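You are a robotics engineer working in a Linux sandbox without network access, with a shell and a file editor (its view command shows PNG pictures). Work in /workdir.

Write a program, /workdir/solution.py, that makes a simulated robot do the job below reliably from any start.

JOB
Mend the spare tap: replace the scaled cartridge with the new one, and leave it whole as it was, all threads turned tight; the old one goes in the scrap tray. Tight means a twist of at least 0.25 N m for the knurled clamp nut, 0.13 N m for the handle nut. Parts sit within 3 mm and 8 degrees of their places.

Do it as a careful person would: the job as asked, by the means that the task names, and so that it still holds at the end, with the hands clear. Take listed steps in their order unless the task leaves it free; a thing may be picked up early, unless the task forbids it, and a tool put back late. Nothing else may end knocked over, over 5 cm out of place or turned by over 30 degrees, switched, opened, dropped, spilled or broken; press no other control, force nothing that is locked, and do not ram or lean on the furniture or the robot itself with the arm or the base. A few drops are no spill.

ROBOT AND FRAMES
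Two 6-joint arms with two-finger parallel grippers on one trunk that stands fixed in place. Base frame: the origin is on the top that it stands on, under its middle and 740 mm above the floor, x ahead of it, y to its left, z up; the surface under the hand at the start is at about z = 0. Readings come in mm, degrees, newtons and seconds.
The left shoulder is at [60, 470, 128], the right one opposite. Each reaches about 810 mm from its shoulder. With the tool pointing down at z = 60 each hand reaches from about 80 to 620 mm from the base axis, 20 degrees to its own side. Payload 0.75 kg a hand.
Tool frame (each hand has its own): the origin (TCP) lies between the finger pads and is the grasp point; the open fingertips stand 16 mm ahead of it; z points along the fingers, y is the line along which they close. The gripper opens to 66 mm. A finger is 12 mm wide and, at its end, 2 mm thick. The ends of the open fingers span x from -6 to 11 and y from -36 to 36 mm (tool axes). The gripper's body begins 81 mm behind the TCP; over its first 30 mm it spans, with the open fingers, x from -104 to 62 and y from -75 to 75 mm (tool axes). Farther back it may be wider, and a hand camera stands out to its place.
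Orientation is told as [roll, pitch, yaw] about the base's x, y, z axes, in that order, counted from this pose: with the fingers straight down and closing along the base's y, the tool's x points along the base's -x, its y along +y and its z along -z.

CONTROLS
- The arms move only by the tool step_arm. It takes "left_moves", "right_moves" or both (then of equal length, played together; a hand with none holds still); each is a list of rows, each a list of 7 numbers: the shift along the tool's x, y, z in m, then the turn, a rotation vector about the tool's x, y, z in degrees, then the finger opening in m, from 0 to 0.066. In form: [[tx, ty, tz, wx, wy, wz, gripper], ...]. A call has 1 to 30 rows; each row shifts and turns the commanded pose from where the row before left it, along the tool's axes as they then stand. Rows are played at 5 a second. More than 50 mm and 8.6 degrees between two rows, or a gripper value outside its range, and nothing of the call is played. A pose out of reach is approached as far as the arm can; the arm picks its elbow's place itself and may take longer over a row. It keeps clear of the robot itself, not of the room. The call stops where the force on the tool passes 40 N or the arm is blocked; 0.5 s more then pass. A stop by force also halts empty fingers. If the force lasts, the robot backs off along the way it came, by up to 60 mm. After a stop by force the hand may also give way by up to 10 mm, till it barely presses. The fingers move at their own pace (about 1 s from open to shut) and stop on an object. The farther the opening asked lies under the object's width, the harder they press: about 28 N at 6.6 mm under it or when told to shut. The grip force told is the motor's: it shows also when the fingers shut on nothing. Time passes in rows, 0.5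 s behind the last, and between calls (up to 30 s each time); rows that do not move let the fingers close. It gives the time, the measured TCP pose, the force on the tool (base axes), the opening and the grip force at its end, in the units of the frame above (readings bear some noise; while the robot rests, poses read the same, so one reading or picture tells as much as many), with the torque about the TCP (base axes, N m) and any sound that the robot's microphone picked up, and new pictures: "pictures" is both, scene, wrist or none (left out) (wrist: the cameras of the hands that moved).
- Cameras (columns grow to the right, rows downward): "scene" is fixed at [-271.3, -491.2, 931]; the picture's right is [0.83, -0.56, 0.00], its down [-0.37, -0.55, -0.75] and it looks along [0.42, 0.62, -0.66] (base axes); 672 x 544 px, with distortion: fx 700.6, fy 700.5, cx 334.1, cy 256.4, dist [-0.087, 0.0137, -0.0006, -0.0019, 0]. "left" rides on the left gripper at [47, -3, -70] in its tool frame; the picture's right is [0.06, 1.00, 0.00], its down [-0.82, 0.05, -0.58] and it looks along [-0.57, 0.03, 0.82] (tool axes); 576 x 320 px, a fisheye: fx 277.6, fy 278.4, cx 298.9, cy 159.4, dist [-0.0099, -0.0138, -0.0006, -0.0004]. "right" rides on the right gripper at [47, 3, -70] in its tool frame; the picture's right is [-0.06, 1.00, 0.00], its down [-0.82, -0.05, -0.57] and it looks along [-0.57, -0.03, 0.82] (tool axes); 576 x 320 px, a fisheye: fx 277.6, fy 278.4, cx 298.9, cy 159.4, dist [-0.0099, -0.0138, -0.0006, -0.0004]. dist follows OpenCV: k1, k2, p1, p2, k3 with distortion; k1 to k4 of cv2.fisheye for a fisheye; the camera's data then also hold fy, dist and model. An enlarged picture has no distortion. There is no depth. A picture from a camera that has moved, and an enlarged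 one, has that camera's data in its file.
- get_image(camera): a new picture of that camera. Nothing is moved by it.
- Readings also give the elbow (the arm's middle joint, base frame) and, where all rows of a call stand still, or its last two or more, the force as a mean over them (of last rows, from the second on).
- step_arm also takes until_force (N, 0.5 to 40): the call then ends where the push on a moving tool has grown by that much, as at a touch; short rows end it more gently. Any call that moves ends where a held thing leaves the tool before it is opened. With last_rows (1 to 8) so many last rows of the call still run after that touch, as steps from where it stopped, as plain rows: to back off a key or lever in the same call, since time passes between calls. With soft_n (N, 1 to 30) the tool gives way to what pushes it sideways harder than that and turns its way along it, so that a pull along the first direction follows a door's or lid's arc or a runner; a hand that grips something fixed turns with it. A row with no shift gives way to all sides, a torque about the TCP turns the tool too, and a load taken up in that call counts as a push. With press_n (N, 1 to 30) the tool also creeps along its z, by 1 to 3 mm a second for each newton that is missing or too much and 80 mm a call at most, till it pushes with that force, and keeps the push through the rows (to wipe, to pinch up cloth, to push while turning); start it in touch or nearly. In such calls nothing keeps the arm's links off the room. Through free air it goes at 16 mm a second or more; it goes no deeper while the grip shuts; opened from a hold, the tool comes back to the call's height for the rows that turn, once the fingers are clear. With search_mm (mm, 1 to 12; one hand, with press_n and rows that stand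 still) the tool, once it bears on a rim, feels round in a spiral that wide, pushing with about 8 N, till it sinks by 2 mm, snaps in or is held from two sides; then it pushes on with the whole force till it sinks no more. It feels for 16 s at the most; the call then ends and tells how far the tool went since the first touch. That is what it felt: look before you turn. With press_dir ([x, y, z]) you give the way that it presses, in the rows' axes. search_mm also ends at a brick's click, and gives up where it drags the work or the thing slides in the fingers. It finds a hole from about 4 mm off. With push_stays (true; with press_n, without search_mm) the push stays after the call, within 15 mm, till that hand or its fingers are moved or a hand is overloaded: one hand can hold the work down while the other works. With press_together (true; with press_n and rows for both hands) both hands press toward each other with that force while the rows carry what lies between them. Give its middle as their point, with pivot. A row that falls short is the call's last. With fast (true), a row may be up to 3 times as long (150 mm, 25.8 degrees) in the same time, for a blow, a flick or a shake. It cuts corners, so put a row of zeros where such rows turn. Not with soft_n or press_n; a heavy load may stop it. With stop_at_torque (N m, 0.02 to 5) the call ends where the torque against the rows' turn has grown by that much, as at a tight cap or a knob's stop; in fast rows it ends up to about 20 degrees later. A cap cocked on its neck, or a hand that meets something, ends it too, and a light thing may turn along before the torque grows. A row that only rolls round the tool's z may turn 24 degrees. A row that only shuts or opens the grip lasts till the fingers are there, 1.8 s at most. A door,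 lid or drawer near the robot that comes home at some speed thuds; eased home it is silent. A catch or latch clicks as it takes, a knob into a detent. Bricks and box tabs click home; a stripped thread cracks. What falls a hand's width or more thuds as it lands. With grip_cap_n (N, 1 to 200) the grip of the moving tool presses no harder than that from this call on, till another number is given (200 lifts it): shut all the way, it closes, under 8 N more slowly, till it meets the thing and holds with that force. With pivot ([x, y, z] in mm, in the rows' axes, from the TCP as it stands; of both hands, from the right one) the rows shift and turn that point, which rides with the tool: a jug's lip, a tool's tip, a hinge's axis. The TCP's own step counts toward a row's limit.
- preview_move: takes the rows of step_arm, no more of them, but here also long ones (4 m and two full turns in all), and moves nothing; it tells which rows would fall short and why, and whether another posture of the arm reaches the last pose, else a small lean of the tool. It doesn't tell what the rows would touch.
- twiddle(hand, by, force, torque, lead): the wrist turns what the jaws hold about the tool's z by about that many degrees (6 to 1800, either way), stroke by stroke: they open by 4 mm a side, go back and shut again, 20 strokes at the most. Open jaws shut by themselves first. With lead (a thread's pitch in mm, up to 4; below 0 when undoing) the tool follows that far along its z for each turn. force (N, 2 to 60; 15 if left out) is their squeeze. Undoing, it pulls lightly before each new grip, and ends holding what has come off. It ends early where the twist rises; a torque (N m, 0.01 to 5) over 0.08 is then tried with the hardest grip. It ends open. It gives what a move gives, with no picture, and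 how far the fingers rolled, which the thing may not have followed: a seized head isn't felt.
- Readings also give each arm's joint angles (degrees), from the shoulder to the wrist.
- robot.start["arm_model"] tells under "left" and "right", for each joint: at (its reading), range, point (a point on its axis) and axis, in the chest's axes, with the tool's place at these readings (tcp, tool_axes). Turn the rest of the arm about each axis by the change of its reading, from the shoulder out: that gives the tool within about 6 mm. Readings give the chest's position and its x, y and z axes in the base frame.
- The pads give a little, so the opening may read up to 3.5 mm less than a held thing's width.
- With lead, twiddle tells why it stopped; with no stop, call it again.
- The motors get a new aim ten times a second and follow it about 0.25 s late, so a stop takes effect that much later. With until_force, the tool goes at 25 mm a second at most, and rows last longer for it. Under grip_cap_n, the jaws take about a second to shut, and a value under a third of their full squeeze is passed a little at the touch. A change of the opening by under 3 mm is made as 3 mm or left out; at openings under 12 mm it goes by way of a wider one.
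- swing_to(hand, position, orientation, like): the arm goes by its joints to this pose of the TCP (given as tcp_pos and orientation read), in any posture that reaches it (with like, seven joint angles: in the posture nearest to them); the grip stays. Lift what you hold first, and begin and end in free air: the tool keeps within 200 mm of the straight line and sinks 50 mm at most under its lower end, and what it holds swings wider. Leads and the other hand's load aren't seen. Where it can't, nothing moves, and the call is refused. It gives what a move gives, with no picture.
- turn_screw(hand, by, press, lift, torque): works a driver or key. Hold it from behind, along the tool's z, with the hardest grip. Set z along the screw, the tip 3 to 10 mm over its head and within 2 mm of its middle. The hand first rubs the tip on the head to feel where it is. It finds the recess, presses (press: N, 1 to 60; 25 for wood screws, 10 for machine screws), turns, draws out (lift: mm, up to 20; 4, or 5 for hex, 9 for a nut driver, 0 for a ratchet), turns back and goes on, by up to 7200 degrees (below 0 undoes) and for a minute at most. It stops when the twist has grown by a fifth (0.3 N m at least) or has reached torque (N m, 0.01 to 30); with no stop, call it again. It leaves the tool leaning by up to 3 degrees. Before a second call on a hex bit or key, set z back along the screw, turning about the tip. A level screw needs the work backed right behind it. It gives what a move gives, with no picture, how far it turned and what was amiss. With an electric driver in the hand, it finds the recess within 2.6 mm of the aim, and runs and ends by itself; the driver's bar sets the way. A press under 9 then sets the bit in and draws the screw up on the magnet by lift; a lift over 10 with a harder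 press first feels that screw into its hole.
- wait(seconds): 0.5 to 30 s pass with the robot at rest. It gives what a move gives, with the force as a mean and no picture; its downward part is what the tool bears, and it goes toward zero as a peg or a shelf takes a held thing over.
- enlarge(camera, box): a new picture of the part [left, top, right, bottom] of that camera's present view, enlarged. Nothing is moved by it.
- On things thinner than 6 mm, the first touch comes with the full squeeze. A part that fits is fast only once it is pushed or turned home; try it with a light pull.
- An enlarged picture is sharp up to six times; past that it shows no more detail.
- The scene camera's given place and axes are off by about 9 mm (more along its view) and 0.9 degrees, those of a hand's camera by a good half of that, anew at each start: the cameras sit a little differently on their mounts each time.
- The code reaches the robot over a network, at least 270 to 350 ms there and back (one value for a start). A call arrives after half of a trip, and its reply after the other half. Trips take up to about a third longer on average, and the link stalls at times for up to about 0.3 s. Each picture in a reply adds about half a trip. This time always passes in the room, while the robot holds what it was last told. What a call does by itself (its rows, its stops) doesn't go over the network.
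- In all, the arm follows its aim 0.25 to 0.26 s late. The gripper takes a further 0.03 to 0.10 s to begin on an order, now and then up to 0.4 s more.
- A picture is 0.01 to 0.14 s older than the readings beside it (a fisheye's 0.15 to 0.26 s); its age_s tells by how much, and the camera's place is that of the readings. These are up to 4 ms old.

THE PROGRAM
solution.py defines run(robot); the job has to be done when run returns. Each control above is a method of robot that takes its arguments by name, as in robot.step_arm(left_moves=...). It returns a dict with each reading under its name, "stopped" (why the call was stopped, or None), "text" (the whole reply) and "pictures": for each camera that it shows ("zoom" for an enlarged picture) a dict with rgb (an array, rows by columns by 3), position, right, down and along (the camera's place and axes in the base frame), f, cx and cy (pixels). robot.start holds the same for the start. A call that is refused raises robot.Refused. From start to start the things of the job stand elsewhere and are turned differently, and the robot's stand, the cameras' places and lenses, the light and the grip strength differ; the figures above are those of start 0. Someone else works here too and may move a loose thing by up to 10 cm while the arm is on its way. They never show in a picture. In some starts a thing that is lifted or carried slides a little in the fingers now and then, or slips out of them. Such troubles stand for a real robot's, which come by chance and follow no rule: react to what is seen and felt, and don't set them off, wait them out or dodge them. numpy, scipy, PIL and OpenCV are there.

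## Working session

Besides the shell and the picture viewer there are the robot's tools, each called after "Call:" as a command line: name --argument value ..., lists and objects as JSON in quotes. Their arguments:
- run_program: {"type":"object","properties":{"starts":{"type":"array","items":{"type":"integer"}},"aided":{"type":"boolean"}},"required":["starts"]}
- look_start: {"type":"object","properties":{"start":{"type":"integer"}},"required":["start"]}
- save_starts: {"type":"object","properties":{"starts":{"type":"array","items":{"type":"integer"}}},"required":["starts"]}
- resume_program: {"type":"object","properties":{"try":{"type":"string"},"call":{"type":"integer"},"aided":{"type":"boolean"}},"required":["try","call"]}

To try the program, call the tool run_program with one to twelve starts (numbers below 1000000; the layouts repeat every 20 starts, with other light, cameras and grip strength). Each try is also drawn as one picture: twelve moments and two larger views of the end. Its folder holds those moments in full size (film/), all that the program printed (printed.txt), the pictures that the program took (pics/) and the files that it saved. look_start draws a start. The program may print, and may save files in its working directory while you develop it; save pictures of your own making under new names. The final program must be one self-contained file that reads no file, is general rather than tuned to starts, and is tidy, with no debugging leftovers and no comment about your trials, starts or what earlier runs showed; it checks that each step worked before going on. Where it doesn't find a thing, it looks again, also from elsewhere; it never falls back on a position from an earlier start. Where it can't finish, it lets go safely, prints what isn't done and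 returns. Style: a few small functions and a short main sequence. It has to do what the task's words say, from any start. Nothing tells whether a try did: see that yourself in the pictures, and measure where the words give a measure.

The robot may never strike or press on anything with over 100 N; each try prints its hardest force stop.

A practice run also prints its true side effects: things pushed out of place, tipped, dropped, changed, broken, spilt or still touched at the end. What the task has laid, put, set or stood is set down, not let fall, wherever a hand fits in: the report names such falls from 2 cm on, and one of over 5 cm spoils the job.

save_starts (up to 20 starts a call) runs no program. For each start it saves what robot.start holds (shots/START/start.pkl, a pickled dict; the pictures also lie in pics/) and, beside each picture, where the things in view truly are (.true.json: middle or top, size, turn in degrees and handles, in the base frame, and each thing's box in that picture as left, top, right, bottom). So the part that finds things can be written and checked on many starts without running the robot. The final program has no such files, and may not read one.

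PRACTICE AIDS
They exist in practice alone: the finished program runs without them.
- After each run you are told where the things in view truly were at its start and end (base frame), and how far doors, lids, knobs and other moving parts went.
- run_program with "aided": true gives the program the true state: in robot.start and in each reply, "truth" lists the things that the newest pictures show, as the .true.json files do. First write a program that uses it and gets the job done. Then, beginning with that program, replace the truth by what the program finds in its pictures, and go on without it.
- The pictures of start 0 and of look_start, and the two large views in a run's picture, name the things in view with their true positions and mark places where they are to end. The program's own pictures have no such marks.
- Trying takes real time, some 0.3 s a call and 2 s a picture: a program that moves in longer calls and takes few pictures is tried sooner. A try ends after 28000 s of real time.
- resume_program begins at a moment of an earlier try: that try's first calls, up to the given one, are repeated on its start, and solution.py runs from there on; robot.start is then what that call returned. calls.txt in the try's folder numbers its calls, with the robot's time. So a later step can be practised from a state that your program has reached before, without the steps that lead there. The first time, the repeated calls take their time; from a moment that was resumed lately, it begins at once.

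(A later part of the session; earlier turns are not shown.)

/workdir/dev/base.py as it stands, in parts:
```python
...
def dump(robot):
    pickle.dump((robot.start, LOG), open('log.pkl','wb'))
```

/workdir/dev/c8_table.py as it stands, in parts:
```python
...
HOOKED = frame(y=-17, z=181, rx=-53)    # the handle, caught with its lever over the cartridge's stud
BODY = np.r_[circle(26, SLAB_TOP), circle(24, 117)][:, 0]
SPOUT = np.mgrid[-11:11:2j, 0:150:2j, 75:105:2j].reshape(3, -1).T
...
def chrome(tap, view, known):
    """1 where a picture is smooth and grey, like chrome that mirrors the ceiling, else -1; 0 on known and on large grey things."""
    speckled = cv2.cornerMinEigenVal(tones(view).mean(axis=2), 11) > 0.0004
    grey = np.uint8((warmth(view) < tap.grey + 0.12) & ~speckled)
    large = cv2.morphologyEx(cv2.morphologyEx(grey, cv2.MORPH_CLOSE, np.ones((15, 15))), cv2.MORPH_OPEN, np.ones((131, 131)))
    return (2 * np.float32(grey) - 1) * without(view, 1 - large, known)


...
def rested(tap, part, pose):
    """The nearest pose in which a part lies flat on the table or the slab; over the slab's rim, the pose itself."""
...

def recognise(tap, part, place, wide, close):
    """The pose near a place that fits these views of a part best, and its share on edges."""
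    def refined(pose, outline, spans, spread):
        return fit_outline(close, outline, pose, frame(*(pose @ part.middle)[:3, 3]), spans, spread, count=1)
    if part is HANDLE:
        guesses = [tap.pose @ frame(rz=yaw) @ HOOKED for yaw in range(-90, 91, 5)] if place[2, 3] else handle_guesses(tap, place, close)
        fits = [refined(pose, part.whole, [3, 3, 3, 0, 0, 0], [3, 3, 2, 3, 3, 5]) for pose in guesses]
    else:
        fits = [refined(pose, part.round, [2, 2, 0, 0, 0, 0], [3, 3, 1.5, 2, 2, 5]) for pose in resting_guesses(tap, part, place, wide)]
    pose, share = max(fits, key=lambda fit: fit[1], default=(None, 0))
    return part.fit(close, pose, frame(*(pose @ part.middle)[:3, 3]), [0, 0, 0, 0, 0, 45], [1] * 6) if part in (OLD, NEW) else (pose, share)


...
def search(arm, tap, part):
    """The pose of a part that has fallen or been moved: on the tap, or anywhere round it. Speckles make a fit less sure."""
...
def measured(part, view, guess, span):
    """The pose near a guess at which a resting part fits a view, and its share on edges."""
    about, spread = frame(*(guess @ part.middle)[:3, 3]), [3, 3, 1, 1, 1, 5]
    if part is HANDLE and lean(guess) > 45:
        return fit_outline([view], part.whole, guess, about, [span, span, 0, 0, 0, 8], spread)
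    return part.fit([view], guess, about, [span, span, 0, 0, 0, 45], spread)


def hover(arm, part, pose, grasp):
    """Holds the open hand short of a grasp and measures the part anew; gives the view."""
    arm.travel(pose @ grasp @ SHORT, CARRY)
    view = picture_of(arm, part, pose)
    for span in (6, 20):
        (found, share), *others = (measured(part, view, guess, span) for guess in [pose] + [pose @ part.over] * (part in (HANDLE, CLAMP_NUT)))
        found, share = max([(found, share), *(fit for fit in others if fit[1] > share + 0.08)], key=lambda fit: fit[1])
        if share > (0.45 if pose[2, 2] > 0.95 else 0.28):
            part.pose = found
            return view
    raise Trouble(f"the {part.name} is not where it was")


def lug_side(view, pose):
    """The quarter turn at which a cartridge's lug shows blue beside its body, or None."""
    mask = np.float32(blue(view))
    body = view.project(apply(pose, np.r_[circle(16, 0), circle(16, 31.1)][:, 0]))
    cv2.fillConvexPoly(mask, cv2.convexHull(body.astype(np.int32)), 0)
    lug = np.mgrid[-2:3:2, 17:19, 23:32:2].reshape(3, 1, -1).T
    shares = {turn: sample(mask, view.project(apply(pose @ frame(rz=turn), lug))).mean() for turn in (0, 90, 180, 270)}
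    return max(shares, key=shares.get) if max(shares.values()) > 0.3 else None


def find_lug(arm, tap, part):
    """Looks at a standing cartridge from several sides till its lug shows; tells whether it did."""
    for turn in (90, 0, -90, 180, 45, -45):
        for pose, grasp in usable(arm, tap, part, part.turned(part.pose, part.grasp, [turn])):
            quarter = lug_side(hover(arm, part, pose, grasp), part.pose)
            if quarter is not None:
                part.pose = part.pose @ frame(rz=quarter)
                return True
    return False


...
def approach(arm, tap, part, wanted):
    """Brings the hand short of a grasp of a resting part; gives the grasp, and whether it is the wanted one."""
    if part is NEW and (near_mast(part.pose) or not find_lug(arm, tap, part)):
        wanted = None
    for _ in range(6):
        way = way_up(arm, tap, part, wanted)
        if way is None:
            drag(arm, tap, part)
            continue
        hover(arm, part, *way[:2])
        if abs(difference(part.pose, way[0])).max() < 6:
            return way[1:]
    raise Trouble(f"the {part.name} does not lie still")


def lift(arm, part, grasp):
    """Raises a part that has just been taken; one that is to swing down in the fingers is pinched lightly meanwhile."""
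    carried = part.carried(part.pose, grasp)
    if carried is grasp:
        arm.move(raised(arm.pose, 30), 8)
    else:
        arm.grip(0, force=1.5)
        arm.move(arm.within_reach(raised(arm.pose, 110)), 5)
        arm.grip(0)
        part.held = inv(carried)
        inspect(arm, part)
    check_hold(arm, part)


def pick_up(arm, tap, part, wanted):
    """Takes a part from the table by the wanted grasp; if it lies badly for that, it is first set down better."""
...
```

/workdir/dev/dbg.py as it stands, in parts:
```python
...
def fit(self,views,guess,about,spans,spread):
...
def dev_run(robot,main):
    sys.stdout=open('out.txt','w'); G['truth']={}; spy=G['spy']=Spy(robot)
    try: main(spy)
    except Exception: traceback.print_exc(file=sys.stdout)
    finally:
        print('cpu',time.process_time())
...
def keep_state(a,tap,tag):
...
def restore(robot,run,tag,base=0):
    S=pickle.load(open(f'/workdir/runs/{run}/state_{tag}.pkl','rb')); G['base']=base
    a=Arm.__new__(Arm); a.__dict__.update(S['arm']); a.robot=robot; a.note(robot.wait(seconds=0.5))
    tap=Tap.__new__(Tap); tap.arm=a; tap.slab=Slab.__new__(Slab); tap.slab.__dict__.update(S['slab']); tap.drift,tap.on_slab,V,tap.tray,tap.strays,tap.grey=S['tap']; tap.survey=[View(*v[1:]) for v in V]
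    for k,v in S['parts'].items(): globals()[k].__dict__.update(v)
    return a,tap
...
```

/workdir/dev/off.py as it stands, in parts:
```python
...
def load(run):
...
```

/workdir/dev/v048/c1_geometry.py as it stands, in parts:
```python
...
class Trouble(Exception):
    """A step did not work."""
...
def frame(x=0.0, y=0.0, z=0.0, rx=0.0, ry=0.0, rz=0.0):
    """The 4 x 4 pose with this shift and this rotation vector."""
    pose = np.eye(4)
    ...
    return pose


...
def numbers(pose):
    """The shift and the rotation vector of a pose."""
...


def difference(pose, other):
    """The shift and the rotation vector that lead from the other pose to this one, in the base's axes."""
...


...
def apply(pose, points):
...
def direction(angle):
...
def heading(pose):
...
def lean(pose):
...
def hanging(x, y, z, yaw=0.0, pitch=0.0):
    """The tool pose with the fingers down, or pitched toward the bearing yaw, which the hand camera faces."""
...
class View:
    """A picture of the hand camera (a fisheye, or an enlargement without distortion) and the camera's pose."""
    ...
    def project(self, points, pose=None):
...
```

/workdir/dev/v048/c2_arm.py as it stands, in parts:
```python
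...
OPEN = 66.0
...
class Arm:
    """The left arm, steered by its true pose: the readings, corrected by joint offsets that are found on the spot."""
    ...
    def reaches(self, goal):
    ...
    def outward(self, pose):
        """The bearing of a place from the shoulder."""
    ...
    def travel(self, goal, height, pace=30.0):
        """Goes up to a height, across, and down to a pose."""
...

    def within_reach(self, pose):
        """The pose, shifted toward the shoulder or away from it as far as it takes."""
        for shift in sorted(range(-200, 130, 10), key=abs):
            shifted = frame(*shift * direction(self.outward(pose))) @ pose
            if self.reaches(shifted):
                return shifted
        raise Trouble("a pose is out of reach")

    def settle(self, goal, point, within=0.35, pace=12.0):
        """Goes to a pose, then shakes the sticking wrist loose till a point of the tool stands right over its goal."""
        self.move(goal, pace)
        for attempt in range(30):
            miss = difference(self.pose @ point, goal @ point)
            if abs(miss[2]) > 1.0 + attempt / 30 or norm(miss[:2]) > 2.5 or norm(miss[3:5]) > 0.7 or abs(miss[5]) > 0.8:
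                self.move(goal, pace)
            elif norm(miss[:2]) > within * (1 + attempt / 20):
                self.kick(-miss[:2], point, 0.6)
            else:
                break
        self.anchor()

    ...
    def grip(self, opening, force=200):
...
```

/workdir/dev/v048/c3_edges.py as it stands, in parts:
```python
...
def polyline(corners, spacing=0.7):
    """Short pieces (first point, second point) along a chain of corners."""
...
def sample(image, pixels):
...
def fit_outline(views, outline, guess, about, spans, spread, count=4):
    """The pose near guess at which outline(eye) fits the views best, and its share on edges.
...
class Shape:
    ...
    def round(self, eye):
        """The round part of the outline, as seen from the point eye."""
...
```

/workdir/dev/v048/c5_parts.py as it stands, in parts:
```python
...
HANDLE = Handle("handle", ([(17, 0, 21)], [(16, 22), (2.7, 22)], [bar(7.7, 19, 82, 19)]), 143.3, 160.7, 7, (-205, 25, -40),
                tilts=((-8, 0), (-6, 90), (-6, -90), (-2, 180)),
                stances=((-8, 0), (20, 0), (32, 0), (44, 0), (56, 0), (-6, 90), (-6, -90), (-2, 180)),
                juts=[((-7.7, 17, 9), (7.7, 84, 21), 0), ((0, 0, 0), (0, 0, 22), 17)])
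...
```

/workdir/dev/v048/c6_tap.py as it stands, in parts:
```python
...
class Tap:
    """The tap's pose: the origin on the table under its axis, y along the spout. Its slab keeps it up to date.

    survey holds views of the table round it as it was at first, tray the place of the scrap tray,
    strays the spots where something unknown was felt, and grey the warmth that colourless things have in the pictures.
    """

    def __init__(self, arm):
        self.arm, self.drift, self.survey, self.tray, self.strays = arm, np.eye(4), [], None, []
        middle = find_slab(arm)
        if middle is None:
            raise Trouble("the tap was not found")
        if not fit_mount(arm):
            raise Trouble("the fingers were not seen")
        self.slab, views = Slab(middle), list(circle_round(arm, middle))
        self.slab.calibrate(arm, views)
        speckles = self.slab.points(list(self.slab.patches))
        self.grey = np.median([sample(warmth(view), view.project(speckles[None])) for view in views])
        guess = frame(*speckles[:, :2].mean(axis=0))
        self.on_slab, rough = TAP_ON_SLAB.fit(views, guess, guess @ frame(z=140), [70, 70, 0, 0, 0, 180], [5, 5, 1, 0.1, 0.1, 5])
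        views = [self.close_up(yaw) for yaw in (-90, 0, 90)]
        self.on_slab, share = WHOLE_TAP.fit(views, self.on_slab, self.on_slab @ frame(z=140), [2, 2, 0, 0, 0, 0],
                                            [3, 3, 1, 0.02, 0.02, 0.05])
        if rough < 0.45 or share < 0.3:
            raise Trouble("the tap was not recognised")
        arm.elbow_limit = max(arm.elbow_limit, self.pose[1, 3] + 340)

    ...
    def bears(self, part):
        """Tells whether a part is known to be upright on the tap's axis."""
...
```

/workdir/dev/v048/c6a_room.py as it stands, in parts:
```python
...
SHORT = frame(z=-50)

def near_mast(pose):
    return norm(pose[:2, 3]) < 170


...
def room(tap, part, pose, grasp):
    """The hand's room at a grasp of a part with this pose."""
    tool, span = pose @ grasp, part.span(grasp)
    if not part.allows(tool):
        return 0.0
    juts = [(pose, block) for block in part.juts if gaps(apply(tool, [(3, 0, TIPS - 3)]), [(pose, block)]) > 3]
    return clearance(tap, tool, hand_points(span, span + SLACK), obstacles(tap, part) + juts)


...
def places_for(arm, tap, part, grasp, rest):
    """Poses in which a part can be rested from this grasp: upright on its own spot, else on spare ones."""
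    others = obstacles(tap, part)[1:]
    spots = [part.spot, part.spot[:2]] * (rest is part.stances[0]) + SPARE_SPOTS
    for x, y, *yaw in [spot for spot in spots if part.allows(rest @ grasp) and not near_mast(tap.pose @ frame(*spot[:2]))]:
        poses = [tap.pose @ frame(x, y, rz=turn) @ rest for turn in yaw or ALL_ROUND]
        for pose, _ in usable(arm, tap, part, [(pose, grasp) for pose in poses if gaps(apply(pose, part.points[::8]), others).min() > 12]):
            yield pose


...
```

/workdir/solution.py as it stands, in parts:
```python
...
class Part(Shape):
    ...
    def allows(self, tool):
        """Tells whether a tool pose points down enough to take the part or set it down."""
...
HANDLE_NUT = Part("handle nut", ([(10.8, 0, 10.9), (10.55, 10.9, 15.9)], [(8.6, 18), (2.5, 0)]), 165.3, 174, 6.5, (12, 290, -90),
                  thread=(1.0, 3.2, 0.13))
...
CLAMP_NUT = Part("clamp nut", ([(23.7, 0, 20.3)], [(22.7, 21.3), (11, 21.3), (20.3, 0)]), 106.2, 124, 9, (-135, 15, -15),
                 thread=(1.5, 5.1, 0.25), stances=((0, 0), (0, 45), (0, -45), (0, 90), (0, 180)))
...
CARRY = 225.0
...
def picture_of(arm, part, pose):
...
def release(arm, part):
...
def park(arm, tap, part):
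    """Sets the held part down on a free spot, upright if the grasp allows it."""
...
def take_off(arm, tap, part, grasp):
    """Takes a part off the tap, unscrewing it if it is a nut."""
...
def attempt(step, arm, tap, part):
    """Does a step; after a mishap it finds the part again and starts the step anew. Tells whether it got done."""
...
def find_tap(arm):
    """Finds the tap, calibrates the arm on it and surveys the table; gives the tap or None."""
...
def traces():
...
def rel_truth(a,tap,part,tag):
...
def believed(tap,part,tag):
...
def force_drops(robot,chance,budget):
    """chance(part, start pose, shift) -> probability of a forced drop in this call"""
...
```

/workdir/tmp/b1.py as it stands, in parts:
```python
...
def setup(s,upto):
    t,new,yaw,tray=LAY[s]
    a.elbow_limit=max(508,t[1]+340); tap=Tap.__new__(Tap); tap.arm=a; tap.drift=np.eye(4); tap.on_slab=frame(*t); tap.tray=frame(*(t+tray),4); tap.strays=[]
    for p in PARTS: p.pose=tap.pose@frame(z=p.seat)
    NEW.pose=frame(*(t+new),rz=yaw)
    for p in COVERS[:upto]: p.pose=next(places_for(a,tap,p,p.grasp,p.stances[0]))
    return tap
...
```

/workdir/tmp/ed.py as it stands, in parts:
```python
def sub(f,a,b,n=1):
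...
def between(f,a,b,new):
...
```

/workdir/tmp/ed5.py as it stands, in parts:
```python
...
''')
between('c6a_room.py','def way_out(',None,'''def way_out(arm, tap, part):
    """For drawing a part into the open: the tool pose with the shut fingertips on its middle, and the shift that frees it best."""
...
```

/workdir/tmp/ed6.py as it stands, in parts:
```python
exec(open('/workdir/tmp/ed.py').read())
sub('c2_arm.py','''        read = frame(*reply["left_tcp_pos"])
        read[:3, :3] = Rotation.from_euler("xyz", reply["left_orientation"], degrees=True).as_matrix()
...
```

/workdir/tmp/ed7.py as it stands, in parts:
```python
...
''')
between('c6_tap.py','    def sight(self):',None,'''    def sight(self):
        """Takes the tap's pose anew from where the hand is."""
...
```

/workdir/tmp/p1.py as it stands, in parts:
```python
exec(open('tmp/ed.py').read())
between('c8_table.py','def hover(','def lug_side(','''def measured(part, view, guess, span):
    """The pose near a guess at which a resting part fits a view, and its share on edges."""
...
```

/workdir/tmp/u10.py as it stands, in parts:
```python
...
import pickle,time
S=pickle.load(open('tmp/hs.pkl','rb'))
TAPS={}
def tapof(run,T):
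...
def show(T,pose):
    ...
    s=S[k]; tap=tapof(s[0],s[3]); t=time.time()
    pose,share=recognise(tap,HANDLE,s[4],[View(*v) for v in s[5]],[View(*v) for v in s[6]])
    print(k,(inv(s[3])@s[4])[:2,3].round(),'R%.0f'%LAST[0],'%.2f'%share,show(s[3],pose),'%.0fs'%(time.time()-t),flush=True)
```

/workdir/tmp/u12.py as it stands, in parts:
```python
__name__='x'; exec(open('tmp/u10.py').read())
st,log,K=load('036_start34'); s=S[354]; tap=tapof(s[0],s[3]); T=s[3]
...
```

```bash
cd /workdir; df -h . | tail -1; cat > tmp/t2.py <<'E'
__name__='x'; exec(open('tmp/u10.py').read().replace("S=pickle.load(open('tmp/hs.pkl','rb'))",""))
import re
out=[]
for run in sorted(os.listdir('runs')):
    if run[:3] not in('037','041','042','046','048'): continue
    L=[l for l in open(f'runs/{run}/out.txt') if l.strip().startswith('recognise ')]
    if not any('recognise handle [' in l for l in L): continue
    st,log,K=load(run)
    for k,(l,(name,T,place,wide,close)) in enumerate(zip(L,K['recognise'])):
        if name!='handle' or 'None' in l: continue
        m=re.findall(r'\[([^\]]*)\]',l); pose=frame(*map(float,m[1].split())); share=float(re.search(r', (0\.\d+)\)',l).group(1))
        if share>0.42: out.append((run,k,T,place,[(v.lens,v.pose,v.joints) for v in close],pose,share))
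pickle.dump(out,open('tmp/hs2.pkl','wb'))
for i,o in enumerate(out): print(i,o[0],o[1],show(o[2],o[5]),o[6])
E
python3 tmp/t2.py | cut -c1-100
```

```text
/dev/vda        252G   19G   63G  24% /
0 037_start40 1 [-94.  31.  10.] [  -8.   -6. -179.] 0.64
1 037_start40 2 [-140.  -52.   11.] [ 120.   -9. -179.] 0.62
2 037_start41 1 [-109.   57.   10.] [-4. -6. -3.] 0.51
3 037_start41 2 [-110.   58.    9.] [-6. -7. -0.] 0.63
4 037_start41 3 [-99.  54.   8.] [ 4. -7. -1.] 0.66
5 037_start41 5 [-81. -11.  30.] [-106.   23.    6.] 0.61
6 037_start41 7 [-217.  124.    9.] [155.  -8.  -0.] 0.68
7 037_start41 9 [-162.  117.   10.] [144.  -4.   1.] 0.56
8 037_start42 2 [-132.   85.   11.] [ 124.   -4. -179.] 0.68
9 037_start43 2 [-83.  42.  16.] [-14.  -3. -91.] 0.7
10 037_start43 5 [-86.  28.  48.] [-18.  58. -84.] 0.45
11 037_start43 7 [-90.  26.  49.] [ 6. 60. 68.] 0.45
12 037_start43 9 [-85.  27.  47.] [-18.  58.  96.] 0.48
13 037_start43 10 [-86.  34.  -0.] [-12. -41.  91.] 0.54
14 037_start43 11 [-85.  33.  -2.] [-15. -45. -92.] 0.49
15 037_start43 14 [-88.  27.  50.] [-11.  58. -92.] 0.48
16 037_start43 15 [-86.  27.  -9.] [-14. -58. -91.] 0.44
17 037_start43 21 [-91.  29.  54.] [ 5. 56. 73.] 0.46
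18 037_start43 22 [-88.  28.  -6.] [ -8. -58.  95.] 0.5
19 037_start43 23 [-88.  30.  -5.] [-11. -53. -88.] 0.51
20 037_start43 26 [-94.  -4.  47.] [166.  62. -89.] 0.51
21 037_start43 28 [-82.  41.  18.] [-13.  -9. -98.] 0.5
22 037_start45 2 [-244.   96.  -21.] [  84.   -3. -106.] 0.61
23 037_start45 3 [-243.   83.   13.] [ 90.  17. -99.] 0.6
24 042_start40 0 [-158.    9.   11.] [-1. -9.  1.] 0.61
25 042_start40 2 [-174.  122.   12.] [-81.  -3. 179.] 0.77
26 042_start40 3 [-174.  122.   12.] [-80.  -3. 180.] 0.71
27 042_start40 4 [-173.  122.   12.] [-81.  -2. 179.] 0.67
28 042_start42 1 [-131.   57.   12.] [77. -7.  1.] 0.59
29 042_start42 4 [-120.   80.   10.] [-34.  -7.   0.] 0.67
30 042_start42 6 [-132.  -36.   12.] [73. -8. 90.] 0.73
31 042_start43 0 [-168.   16.    9.] [ 0. -9. -0.] 0.62
32 042_start43 2 [-50.  31.  44.] [-4. -7. -1.] 0.68
33 042_start43 3 [-145.   27.   13.] [-7. -8.  2.] 0.68
34 042_start46 0 [-116.    7.   11.] [34. -8. -0.] 0.54
35 042_start46 1 [-101.   39.   12.] [ -16.   -3. -178.] 0.71
36 042_start46 2 [-151.  -21.   13.] [  45.   -1. -179.] 0.57
37 042_start46 3 [-162.  -14.   12.] [46. -7.  0.] 0.65
38 042_start46 5 [-91. 117.  13.] [144.  -4. 179.] 0.63
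39 042_start46 6 [-161.  -10.   11.] [40. -8. -0.] 0.65
40 042_start47 1 [-119.  -31.   16.] [-116.   -3.   90.] 0.57
41 042_start47 3 [-120.  -32.   15.] [-115.   -4.   90.] 0.63
42 042_start47 5 [-122.  -37.   16.] [-112.   -4.   90.] 0.58
43 042_start47 7 [-121.  -39.   15.] [-112.   -4.   90.] 0.58
44 042_start47 9 [-120.  -40.   16.] [-112.   -4.   90.] 0.57
45 042_start47 11 [-120.  -43.   15.] [-112.   -5.   90.] 0.53
46 042_start47 13 [-122.  -49.   15.] [-112.   -4.   90.] 0.63
47 042_start47 14 [-121.  -49.   14.] [-113.   -4.  -89.] 0.47
48 042_start47 15 [-122.  -50.   16.] [-112.   -5.   90.] 0.59
49 042_start47 16 [-137.  -52.   17.] [-111.   -5.   90.] 0.64
50 042_start47 18 [-140.  -55.   17.] [-111.   -7.   89.] 0.56
51 042_start47 20 [-143.  -58.   17.] [-110.   -5.   90.] 0.65
52 042_start47 21 [-105.  -63.   13.] [-116.   -5.   90.] 0.57
53 042_start47 22 [-110.  -80.   11.] [-118.   -3. -179.] 0.6
54 042_start47 23 [-111.  -81.   14.] [-118.   -4.  178.] 0.63
55 042_start47 25 [-171.   54.   12.] [ 17.  -4. 179.] 0.65
56 042_start47 26 [-171.  -10.   10.] [48. -8.  0.] 0.68
57 048_start61 0 [-206.   35.   11.] [-17.  -7.   2.] 0.75
58 048_start66 1 [-225.   76.   17.] [-85.  -5.  90.] 0.52
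59 048_start66 2 [-184.   72.   14.] [-86.  -4.  90.] 0.5
60 048_start66 3 [-183.   72.   15.] [-86.  -6. -91.] 0.52
61 048_start66 4 [-140.   70.   15.] [-86.  -6.  90.] 0.44
62 048_start66 5 [-140.   70.   13.] [-87.  -6. -91.] 0.52
63 048_start66 6 [-140.   70.   15.] [-86.  -5.  90.] 0.43
64 048_start66 7 [-140.   71.   13.] [-87.  -6. -91.] 0.51
65 048_start66 9 [-140.   70.   15.] [-86.  -5.  90.] 0.56
66 048_start66 10 [-140.   70.   14.] [-86.  -5.  89.] 0.43
67 048_start66 11 [-139.   70.   12.] [-87.  -6. -91.] 0.48
68 048_start66 12 [-124.   67.   14.] [-86.  -4.  90.] 0.53
69 048_start66 13 [-125.   67.   14.] [-85.  -8. -90.] 0.51
70 048_start66 14 [-124.   67.   16.] [-86.  -4.  90.] 0.52
71 048_start67 1 [-52.  84.  45.] [159.  -8.   6.] 0.48
72 048_start67 6 [-56.  82.  46.] [158.  -2.  -9.] 0.44
73 048_start67 8 [-52.  82.  43.] [159.  -7.   0.] 0.63
74 048_start67 9 [-65.  81.  45.] [141.  -6.   5.] 0.47
75 048_start67 10 [-63.  84.  39.] [143. -17.   1.] 0.46
76 048_start67 11 [-64.  82.  44.] [144. -14.   2.] 0.49
```

```bash
cd /workdir; cat > tmp/t3.py <<'E'
__name__='x'; exec(open('tmp/u10.py').read().replace("tmp/hs.pkl","tmp/hs2.pkl"))
def lever_shine(tap, views, pose):
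    middle = apply(pose, polyline([(0, 25, 14.7), (0, 78, 14.7)]))[:, 0]
    return [float(np.mean(sample(chrome(tap, view, []), view.project(middle[None]))).round(1)) for view in views]
for k in (9,21,23,30,40,41,44,46,47,49,52,58,59,60,61,62,64,65,67,69):
    run,_,T,place,V,pose,share=S[k]; tap=tapof(run,T); V=[View(*v) for v in V]
    o=[]
    for g in (pose,pose@HANDLE.over):
        g=rested(tap,HANDLE,g)
        p,s=fit_outline(V,HANDLE.whole,g,frame(*(g@HANDLE.middle)[:3,3]),[3,3,3,0,0,0],[3,3,2,3,3,5],count=1)
        o.append('%s %.2f %s'%(show(T,p).split('] ')[1],s,lever_shine(tap,V,p)))
    print(k,' | '.join(o))
E
python3 tmp/t3.py | grep -v grey
```

```text
9 [-14.  -6. -89.] 0.63 [0.8999999761581421, 0.8999999761581421] | [-14.  -4.  90.] 0.50 [-1.0, -1.0]
21 [-13.  -5. -89.] 0.57 [0.8999999761581421, 1.0] | [-13. -10.  81.] 0.43 [-1.0, -1.0]
23 [ 91.  -6. -90.] 0.29 [-0.4000000059604645] | [91. -6. 89.] 0.31 [0.699999988079071]
30 [73. -8. 90.] 0.74 [0.5, 1.0] | [ 72.  -7. -88.] 0.49 [-1.0, -1.0]
40 [-116.   -4.   90.] 0.58 [1.0, 1.0] | [-116.   -6.  -91.] 0.50 [-1.0, -1.0]
41 [-115.   -4.   90.] 0.63 [1.0, 1.0] | [-115.   -7.  -90.] 0.46 [-1.0, -1.0]
44 [-112.   -4.   90.] 0.56 [1.0, 1.0] | [-112.   -6.  -91.] 0.49 [-1.0, -1.0]
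46 [-112.   -4.   90.] 0.60 [1.0, 1.0] | [-112.   -7.  -90.] 0.48 [-1.0, -1.0]
47 [-113.   -4.  -89.] 0.51 [-1.0, -1.0] | [-112.   -7.   90.] 0.56 [0.10000000149011612, 1.0]
49 [-111.   -5.   90.] 0.63 [1.0, 0.800000011920929] | [-111.   -6.  -91.] 0.49 [-1.0, -1.0]
52 [-116.   -4.   90.] 0.56 [1.0, 1.0] | [-116.   -5.  -91.] 0.44 [-1.0, -1.0]
58 [-85.  -5.  90.] 0.52 [1.0, 1.0] | [-86.  -7. -89.] 0.46 [-1.0, -1.0]
59 [-86.  -4.  90.] 0.50 [1.0, 0.8999999761581421] | [-86.  -6. -91.] 0.50 [-1.0, -1.0]
60 [-87.  -6. -91.] 0.50 [-1.0, -1.0] | [-86.  -5.  90.] 0.49 [1.0, 1.0]
61 [-86.  -6.  90.] 0.44 [1.0, 1.0] | [-86.  -6. -89.] 0.34 [-1.0, -1.0]
62 [-87.  -6. -91.] 0.52 [-1.0, -1.0] | [-86.  -7.  90.] 0.48 [1.0, 0.20000000298023224]
64 [-87.  -6. -91.] 0.51 [-1.0, -1.0] | [-86.  -7.  90.] 0.49 [1.0, 0.20000000298023224]
65 [-86.  -5.  90.] 0.54 [1.0, 0.30000001192092896] | [-87.  -5. -91.] 0.54 [-1.0, -1.0]
67 [-87.  -5. -92.] 0.47 [-1.0, -1.0] | [-87.  -4.  90.] 0.44 [1.0, 0.5]
69 [-85.  -8. -90.] 0.51 [-1.0, -1.0] | [-86.  -4.  90.] 0.45 [1.0, -0.10000000149011612]
```

```bash
cd /workdir; cat > tmp/p2.py <<'E'
exec(open('tmp/ed.py').read())
sub('c8_table.py','''def recognise(tap, part, place, wide, close):''','''def best_fit(tap, part, views, fits):
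    """The best of some pairs (pose, share on edges); for the handle, a lever that lies on chrome counts as well."""
    masks = [(view, chrome(tap, view, [])) for view in views if part is HANDLE]

    def worth(fit):
        return fit[1] + sum(0.1 * sample(mask, view.project(apply(fit[0], LEVER))).mean() / len(masks) for view, mask in masks)
    return max(fits, key=worth, default=(None, 0))


def recognise(tap, part, place, wide, close):''')
sub('c8_table.py','''    pose, share = max(fits, key=lambda fit: fit[1], default=(None, 0))
    return part.fit(close''','''    pose, share = best_fit(tap, part, close, fits)
    return part.fit(close''')
sub('c8_table.py','''BODY = np.r_''','''LEVER = polyline([(0, 25, 14.7), (0, 78, 14.7)])
BODY = np.r_''')
between('c8_table.py','def hover(','def lug_side(','''def hover(arm, tap, part, pose, grasp):
    """Holds the open hand short of a grasp and measures the part anew, also as if it lay the other way up; gives the view."""
    arm.travel(pose @ grasp @ SHORT, CARRY)
    view = picture_of(arm, part, pose)
    for span in (6, 20):
        fits = [measured(part, view, pose, span)]
        if part in (HANDLE, CLAMP_NUT):
            found, share = measured(part, view, pose @ part.over, span)
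            fits.append((found, share - 0.08))
        found, share = best_fit(tap, part, [view], fits)
        if share > (0.45 if pose[2, 2] > 0.95 else 0.28):
            part.pose = found
            return view
    raise Trouble(f"the {part.name} is not where it was")


''')
sub('c8_table.py','lug_side(hover(arm, part, pose, grasp), part.pose)','lug_side(hover(arm, tap, part, pose, grasp), part.pose)')
sub('c8_table.py','''        hover(arm, part, *way[:2])
''','''        tap.tried.append(way[0] @ way[1])
        hover(arm, tap, part, *way[:2])
''')
sub('c8_table.py','''        lift(arm, part, grasp)
        if good:''','''        lift(arm, part, grasp)
        tap.tried.clear()
        if good:''')
sub('c6a_room.py','''    if not part.allows(tool):
        return 0.0''','''    if not part.allows(tool) or any(norm(difference(tool, tried)) < 6 for tried in tap.tried):
        return 0.0''')
sub('c6a_room.py','''def near_mast(pose):
    return norm(pose[:2, 3]) < 170
''','''def near_mast(pose, margin=0):
    return norm(pose[:2, 3]) < 166 + margin
''')
sub('c6a_room.py','not near_mast(tap.pose @ frame(*spot[:2]))','not near_mast(tap.pose @ frame(*spot[:2]), 6)')
sub('c6_tap.py','''    survey holds views of the table round it as it was at first, tray the place of the scrap tray,
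    strays the spots where something unknown was felt, and grey the warmth that colourless things have in the pictures.''','''    survey holds views of the table round it as it was at first, tray the place of the scrap tray,
    strays the spots where something unknown was felt, tried the tool poses at which the part in work could not be taken,
    and grey the warmth that colourless things have in the pictures.''')
sub('c6_tap.py','self.arm, self.drift, self.survey, self.tray, self.strays = arm, np.eye(4), [], None, []','self.arm, self.drift, self.tray = arm, np.eye(4), None\n        self.survey, self.strays, self.tried = [], [], []')
between('c2_arm.py','    def within_reach(','    def settle(','''    def within_reach(self, pose):
        """The pose, shifted toward the shoulder or away from it as far as it takes, and if need be with less lean."""
        righting = numbers(inv(pose) @ hanging(*pose[:3, 3], heading(pose)))
        for share, shift in itertools.product((0, 0.5, 1), sorted(range(-200, 130, 10), key=abs)):
            shifted = frame(*shift * direction(self.outward(pose))) @ pose @ frame(*share * righting)
            if self.reaches(shifted):
                return shifted
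        raise Trouble("a pose is out of reach")

''')
sub('dbg.py','tap.survey=[View','tap.tried=[]; tap.survey=[View')
E
python3 tmp/p2.py; grep -n "strays" tmp/b1.py | cut -c1-200; sed -i 's/tap.strays=\[\]/tap.strays=[]; tap.tried=[]/' tmp/b1.py; sed -n 72,82p dev/c1_geometry.py
cat > dev/e17.py <<'E'
def main(robot):
    traces(); force_drops(robot,lambda *a:0,{})
    a=Arm(robot); tap=find_tap(a)
    rng=np.random.default_rng(int(abs(robot.start['left_tcp_pos'][0]*10+robot.start['left_tcp_pos'][2]*1000)))
    sd=set_down
    def set_down2(a,tap,part,pose):
        old,part.pose=part.pose,pose; believed(tap,part,'aim'); part.pose=old
        sd(a,tap,part,pose); rel_truth(a,tap,part,'set')
    globals()['set_down']=set_down2
    def fetch(a,tap,part):
        if tap.bears(part): take_off(a,tap,part,part.grasp)
        else: pick_up(a,tap,part,part.grasp)
    attempt(remove,a,tap,HANDLE_NUT); part=HANDLE; n0=robot.n
    for k in range(6):
        if not attempt(fetch,a,tap,part):
            print('RESULT',k,False); break
        print('RESULT',k,True,'n',robot.n)
        if k==5 or robot.n>n0+420: park(a,tap,part); break
        s=rng.uniform(0,1); x,y=np.array(part.spot[:2])*s+rng.normal(0,12,2); pitch=rng.choice([-35,-20,25,40])
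        a.travel(a.within_reach(tap.pose@hanging(x,y,CARRY,90-40*s,pitch)),CARRY); print('DROP at',round(x),round(y),pitch,'n',robot.n)
        release(a,part); a.grip(OPEN); robot.wait(seconds=4); rel_truth(a,tap,part,'fell'); keep_state(a,tap,'drop%s%d'%(part.name[0],k))
        try: part.pose=search(a,tap,part)
        except Trouble as e: print('Mishap',e)
    print('DONE')
def run(robot): dev_run(robot,main)
E
sh dev/mk.sh e17; python3 -c "
exec(open('solution.py').read())
print(numbers(hanging(1,2,3,30,20)))"; timeout 200 python3 tmp/b2.py HANDLE 3 1 | cut -c1-200
```

```text
7:    a.elbow_limit=max(508,t[1]+340); tap=Tap.__new__(Tap); tap.arm=a; tap.drift=np.eye(4); tap.on_slab=frame(*t); tap.tray=frame(*(t+tray),4); tap.strays=[]


def hanging(x, y, z, yaw=0.0, pitch=0.0):
    """The tool pose with the fingers down, or pitched toward the bearing yaw, which the hand camera faces."""
    return frame(x, y, z, rz=yaw) @ DOWN @ frame(ry=-pitch)


class View:
    """A picture of the hand camera (a fisheye, or an enlargement without distortion) and the camera's pose."""

    def __init__(self, picture, pose=None, joints=None):
[  1.     2.     3.   -41.55 155.05   7.33]
16 rest 1 slab (-53,-39,y163) L31h/58>32(-150,-20) take 0s
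19 rest 0 slab (-63,-63,y94) L22/22>7(-205,25) take 0s
0 rest 3 slab (-62,104,y-7) L48/48>178(-150,-20) L1h/66>44(-150,-20) take 2s
[((0, True, 'take'), 1), ((1, True, 'take'), 1), ((3, True, 'take'), 1)]
```

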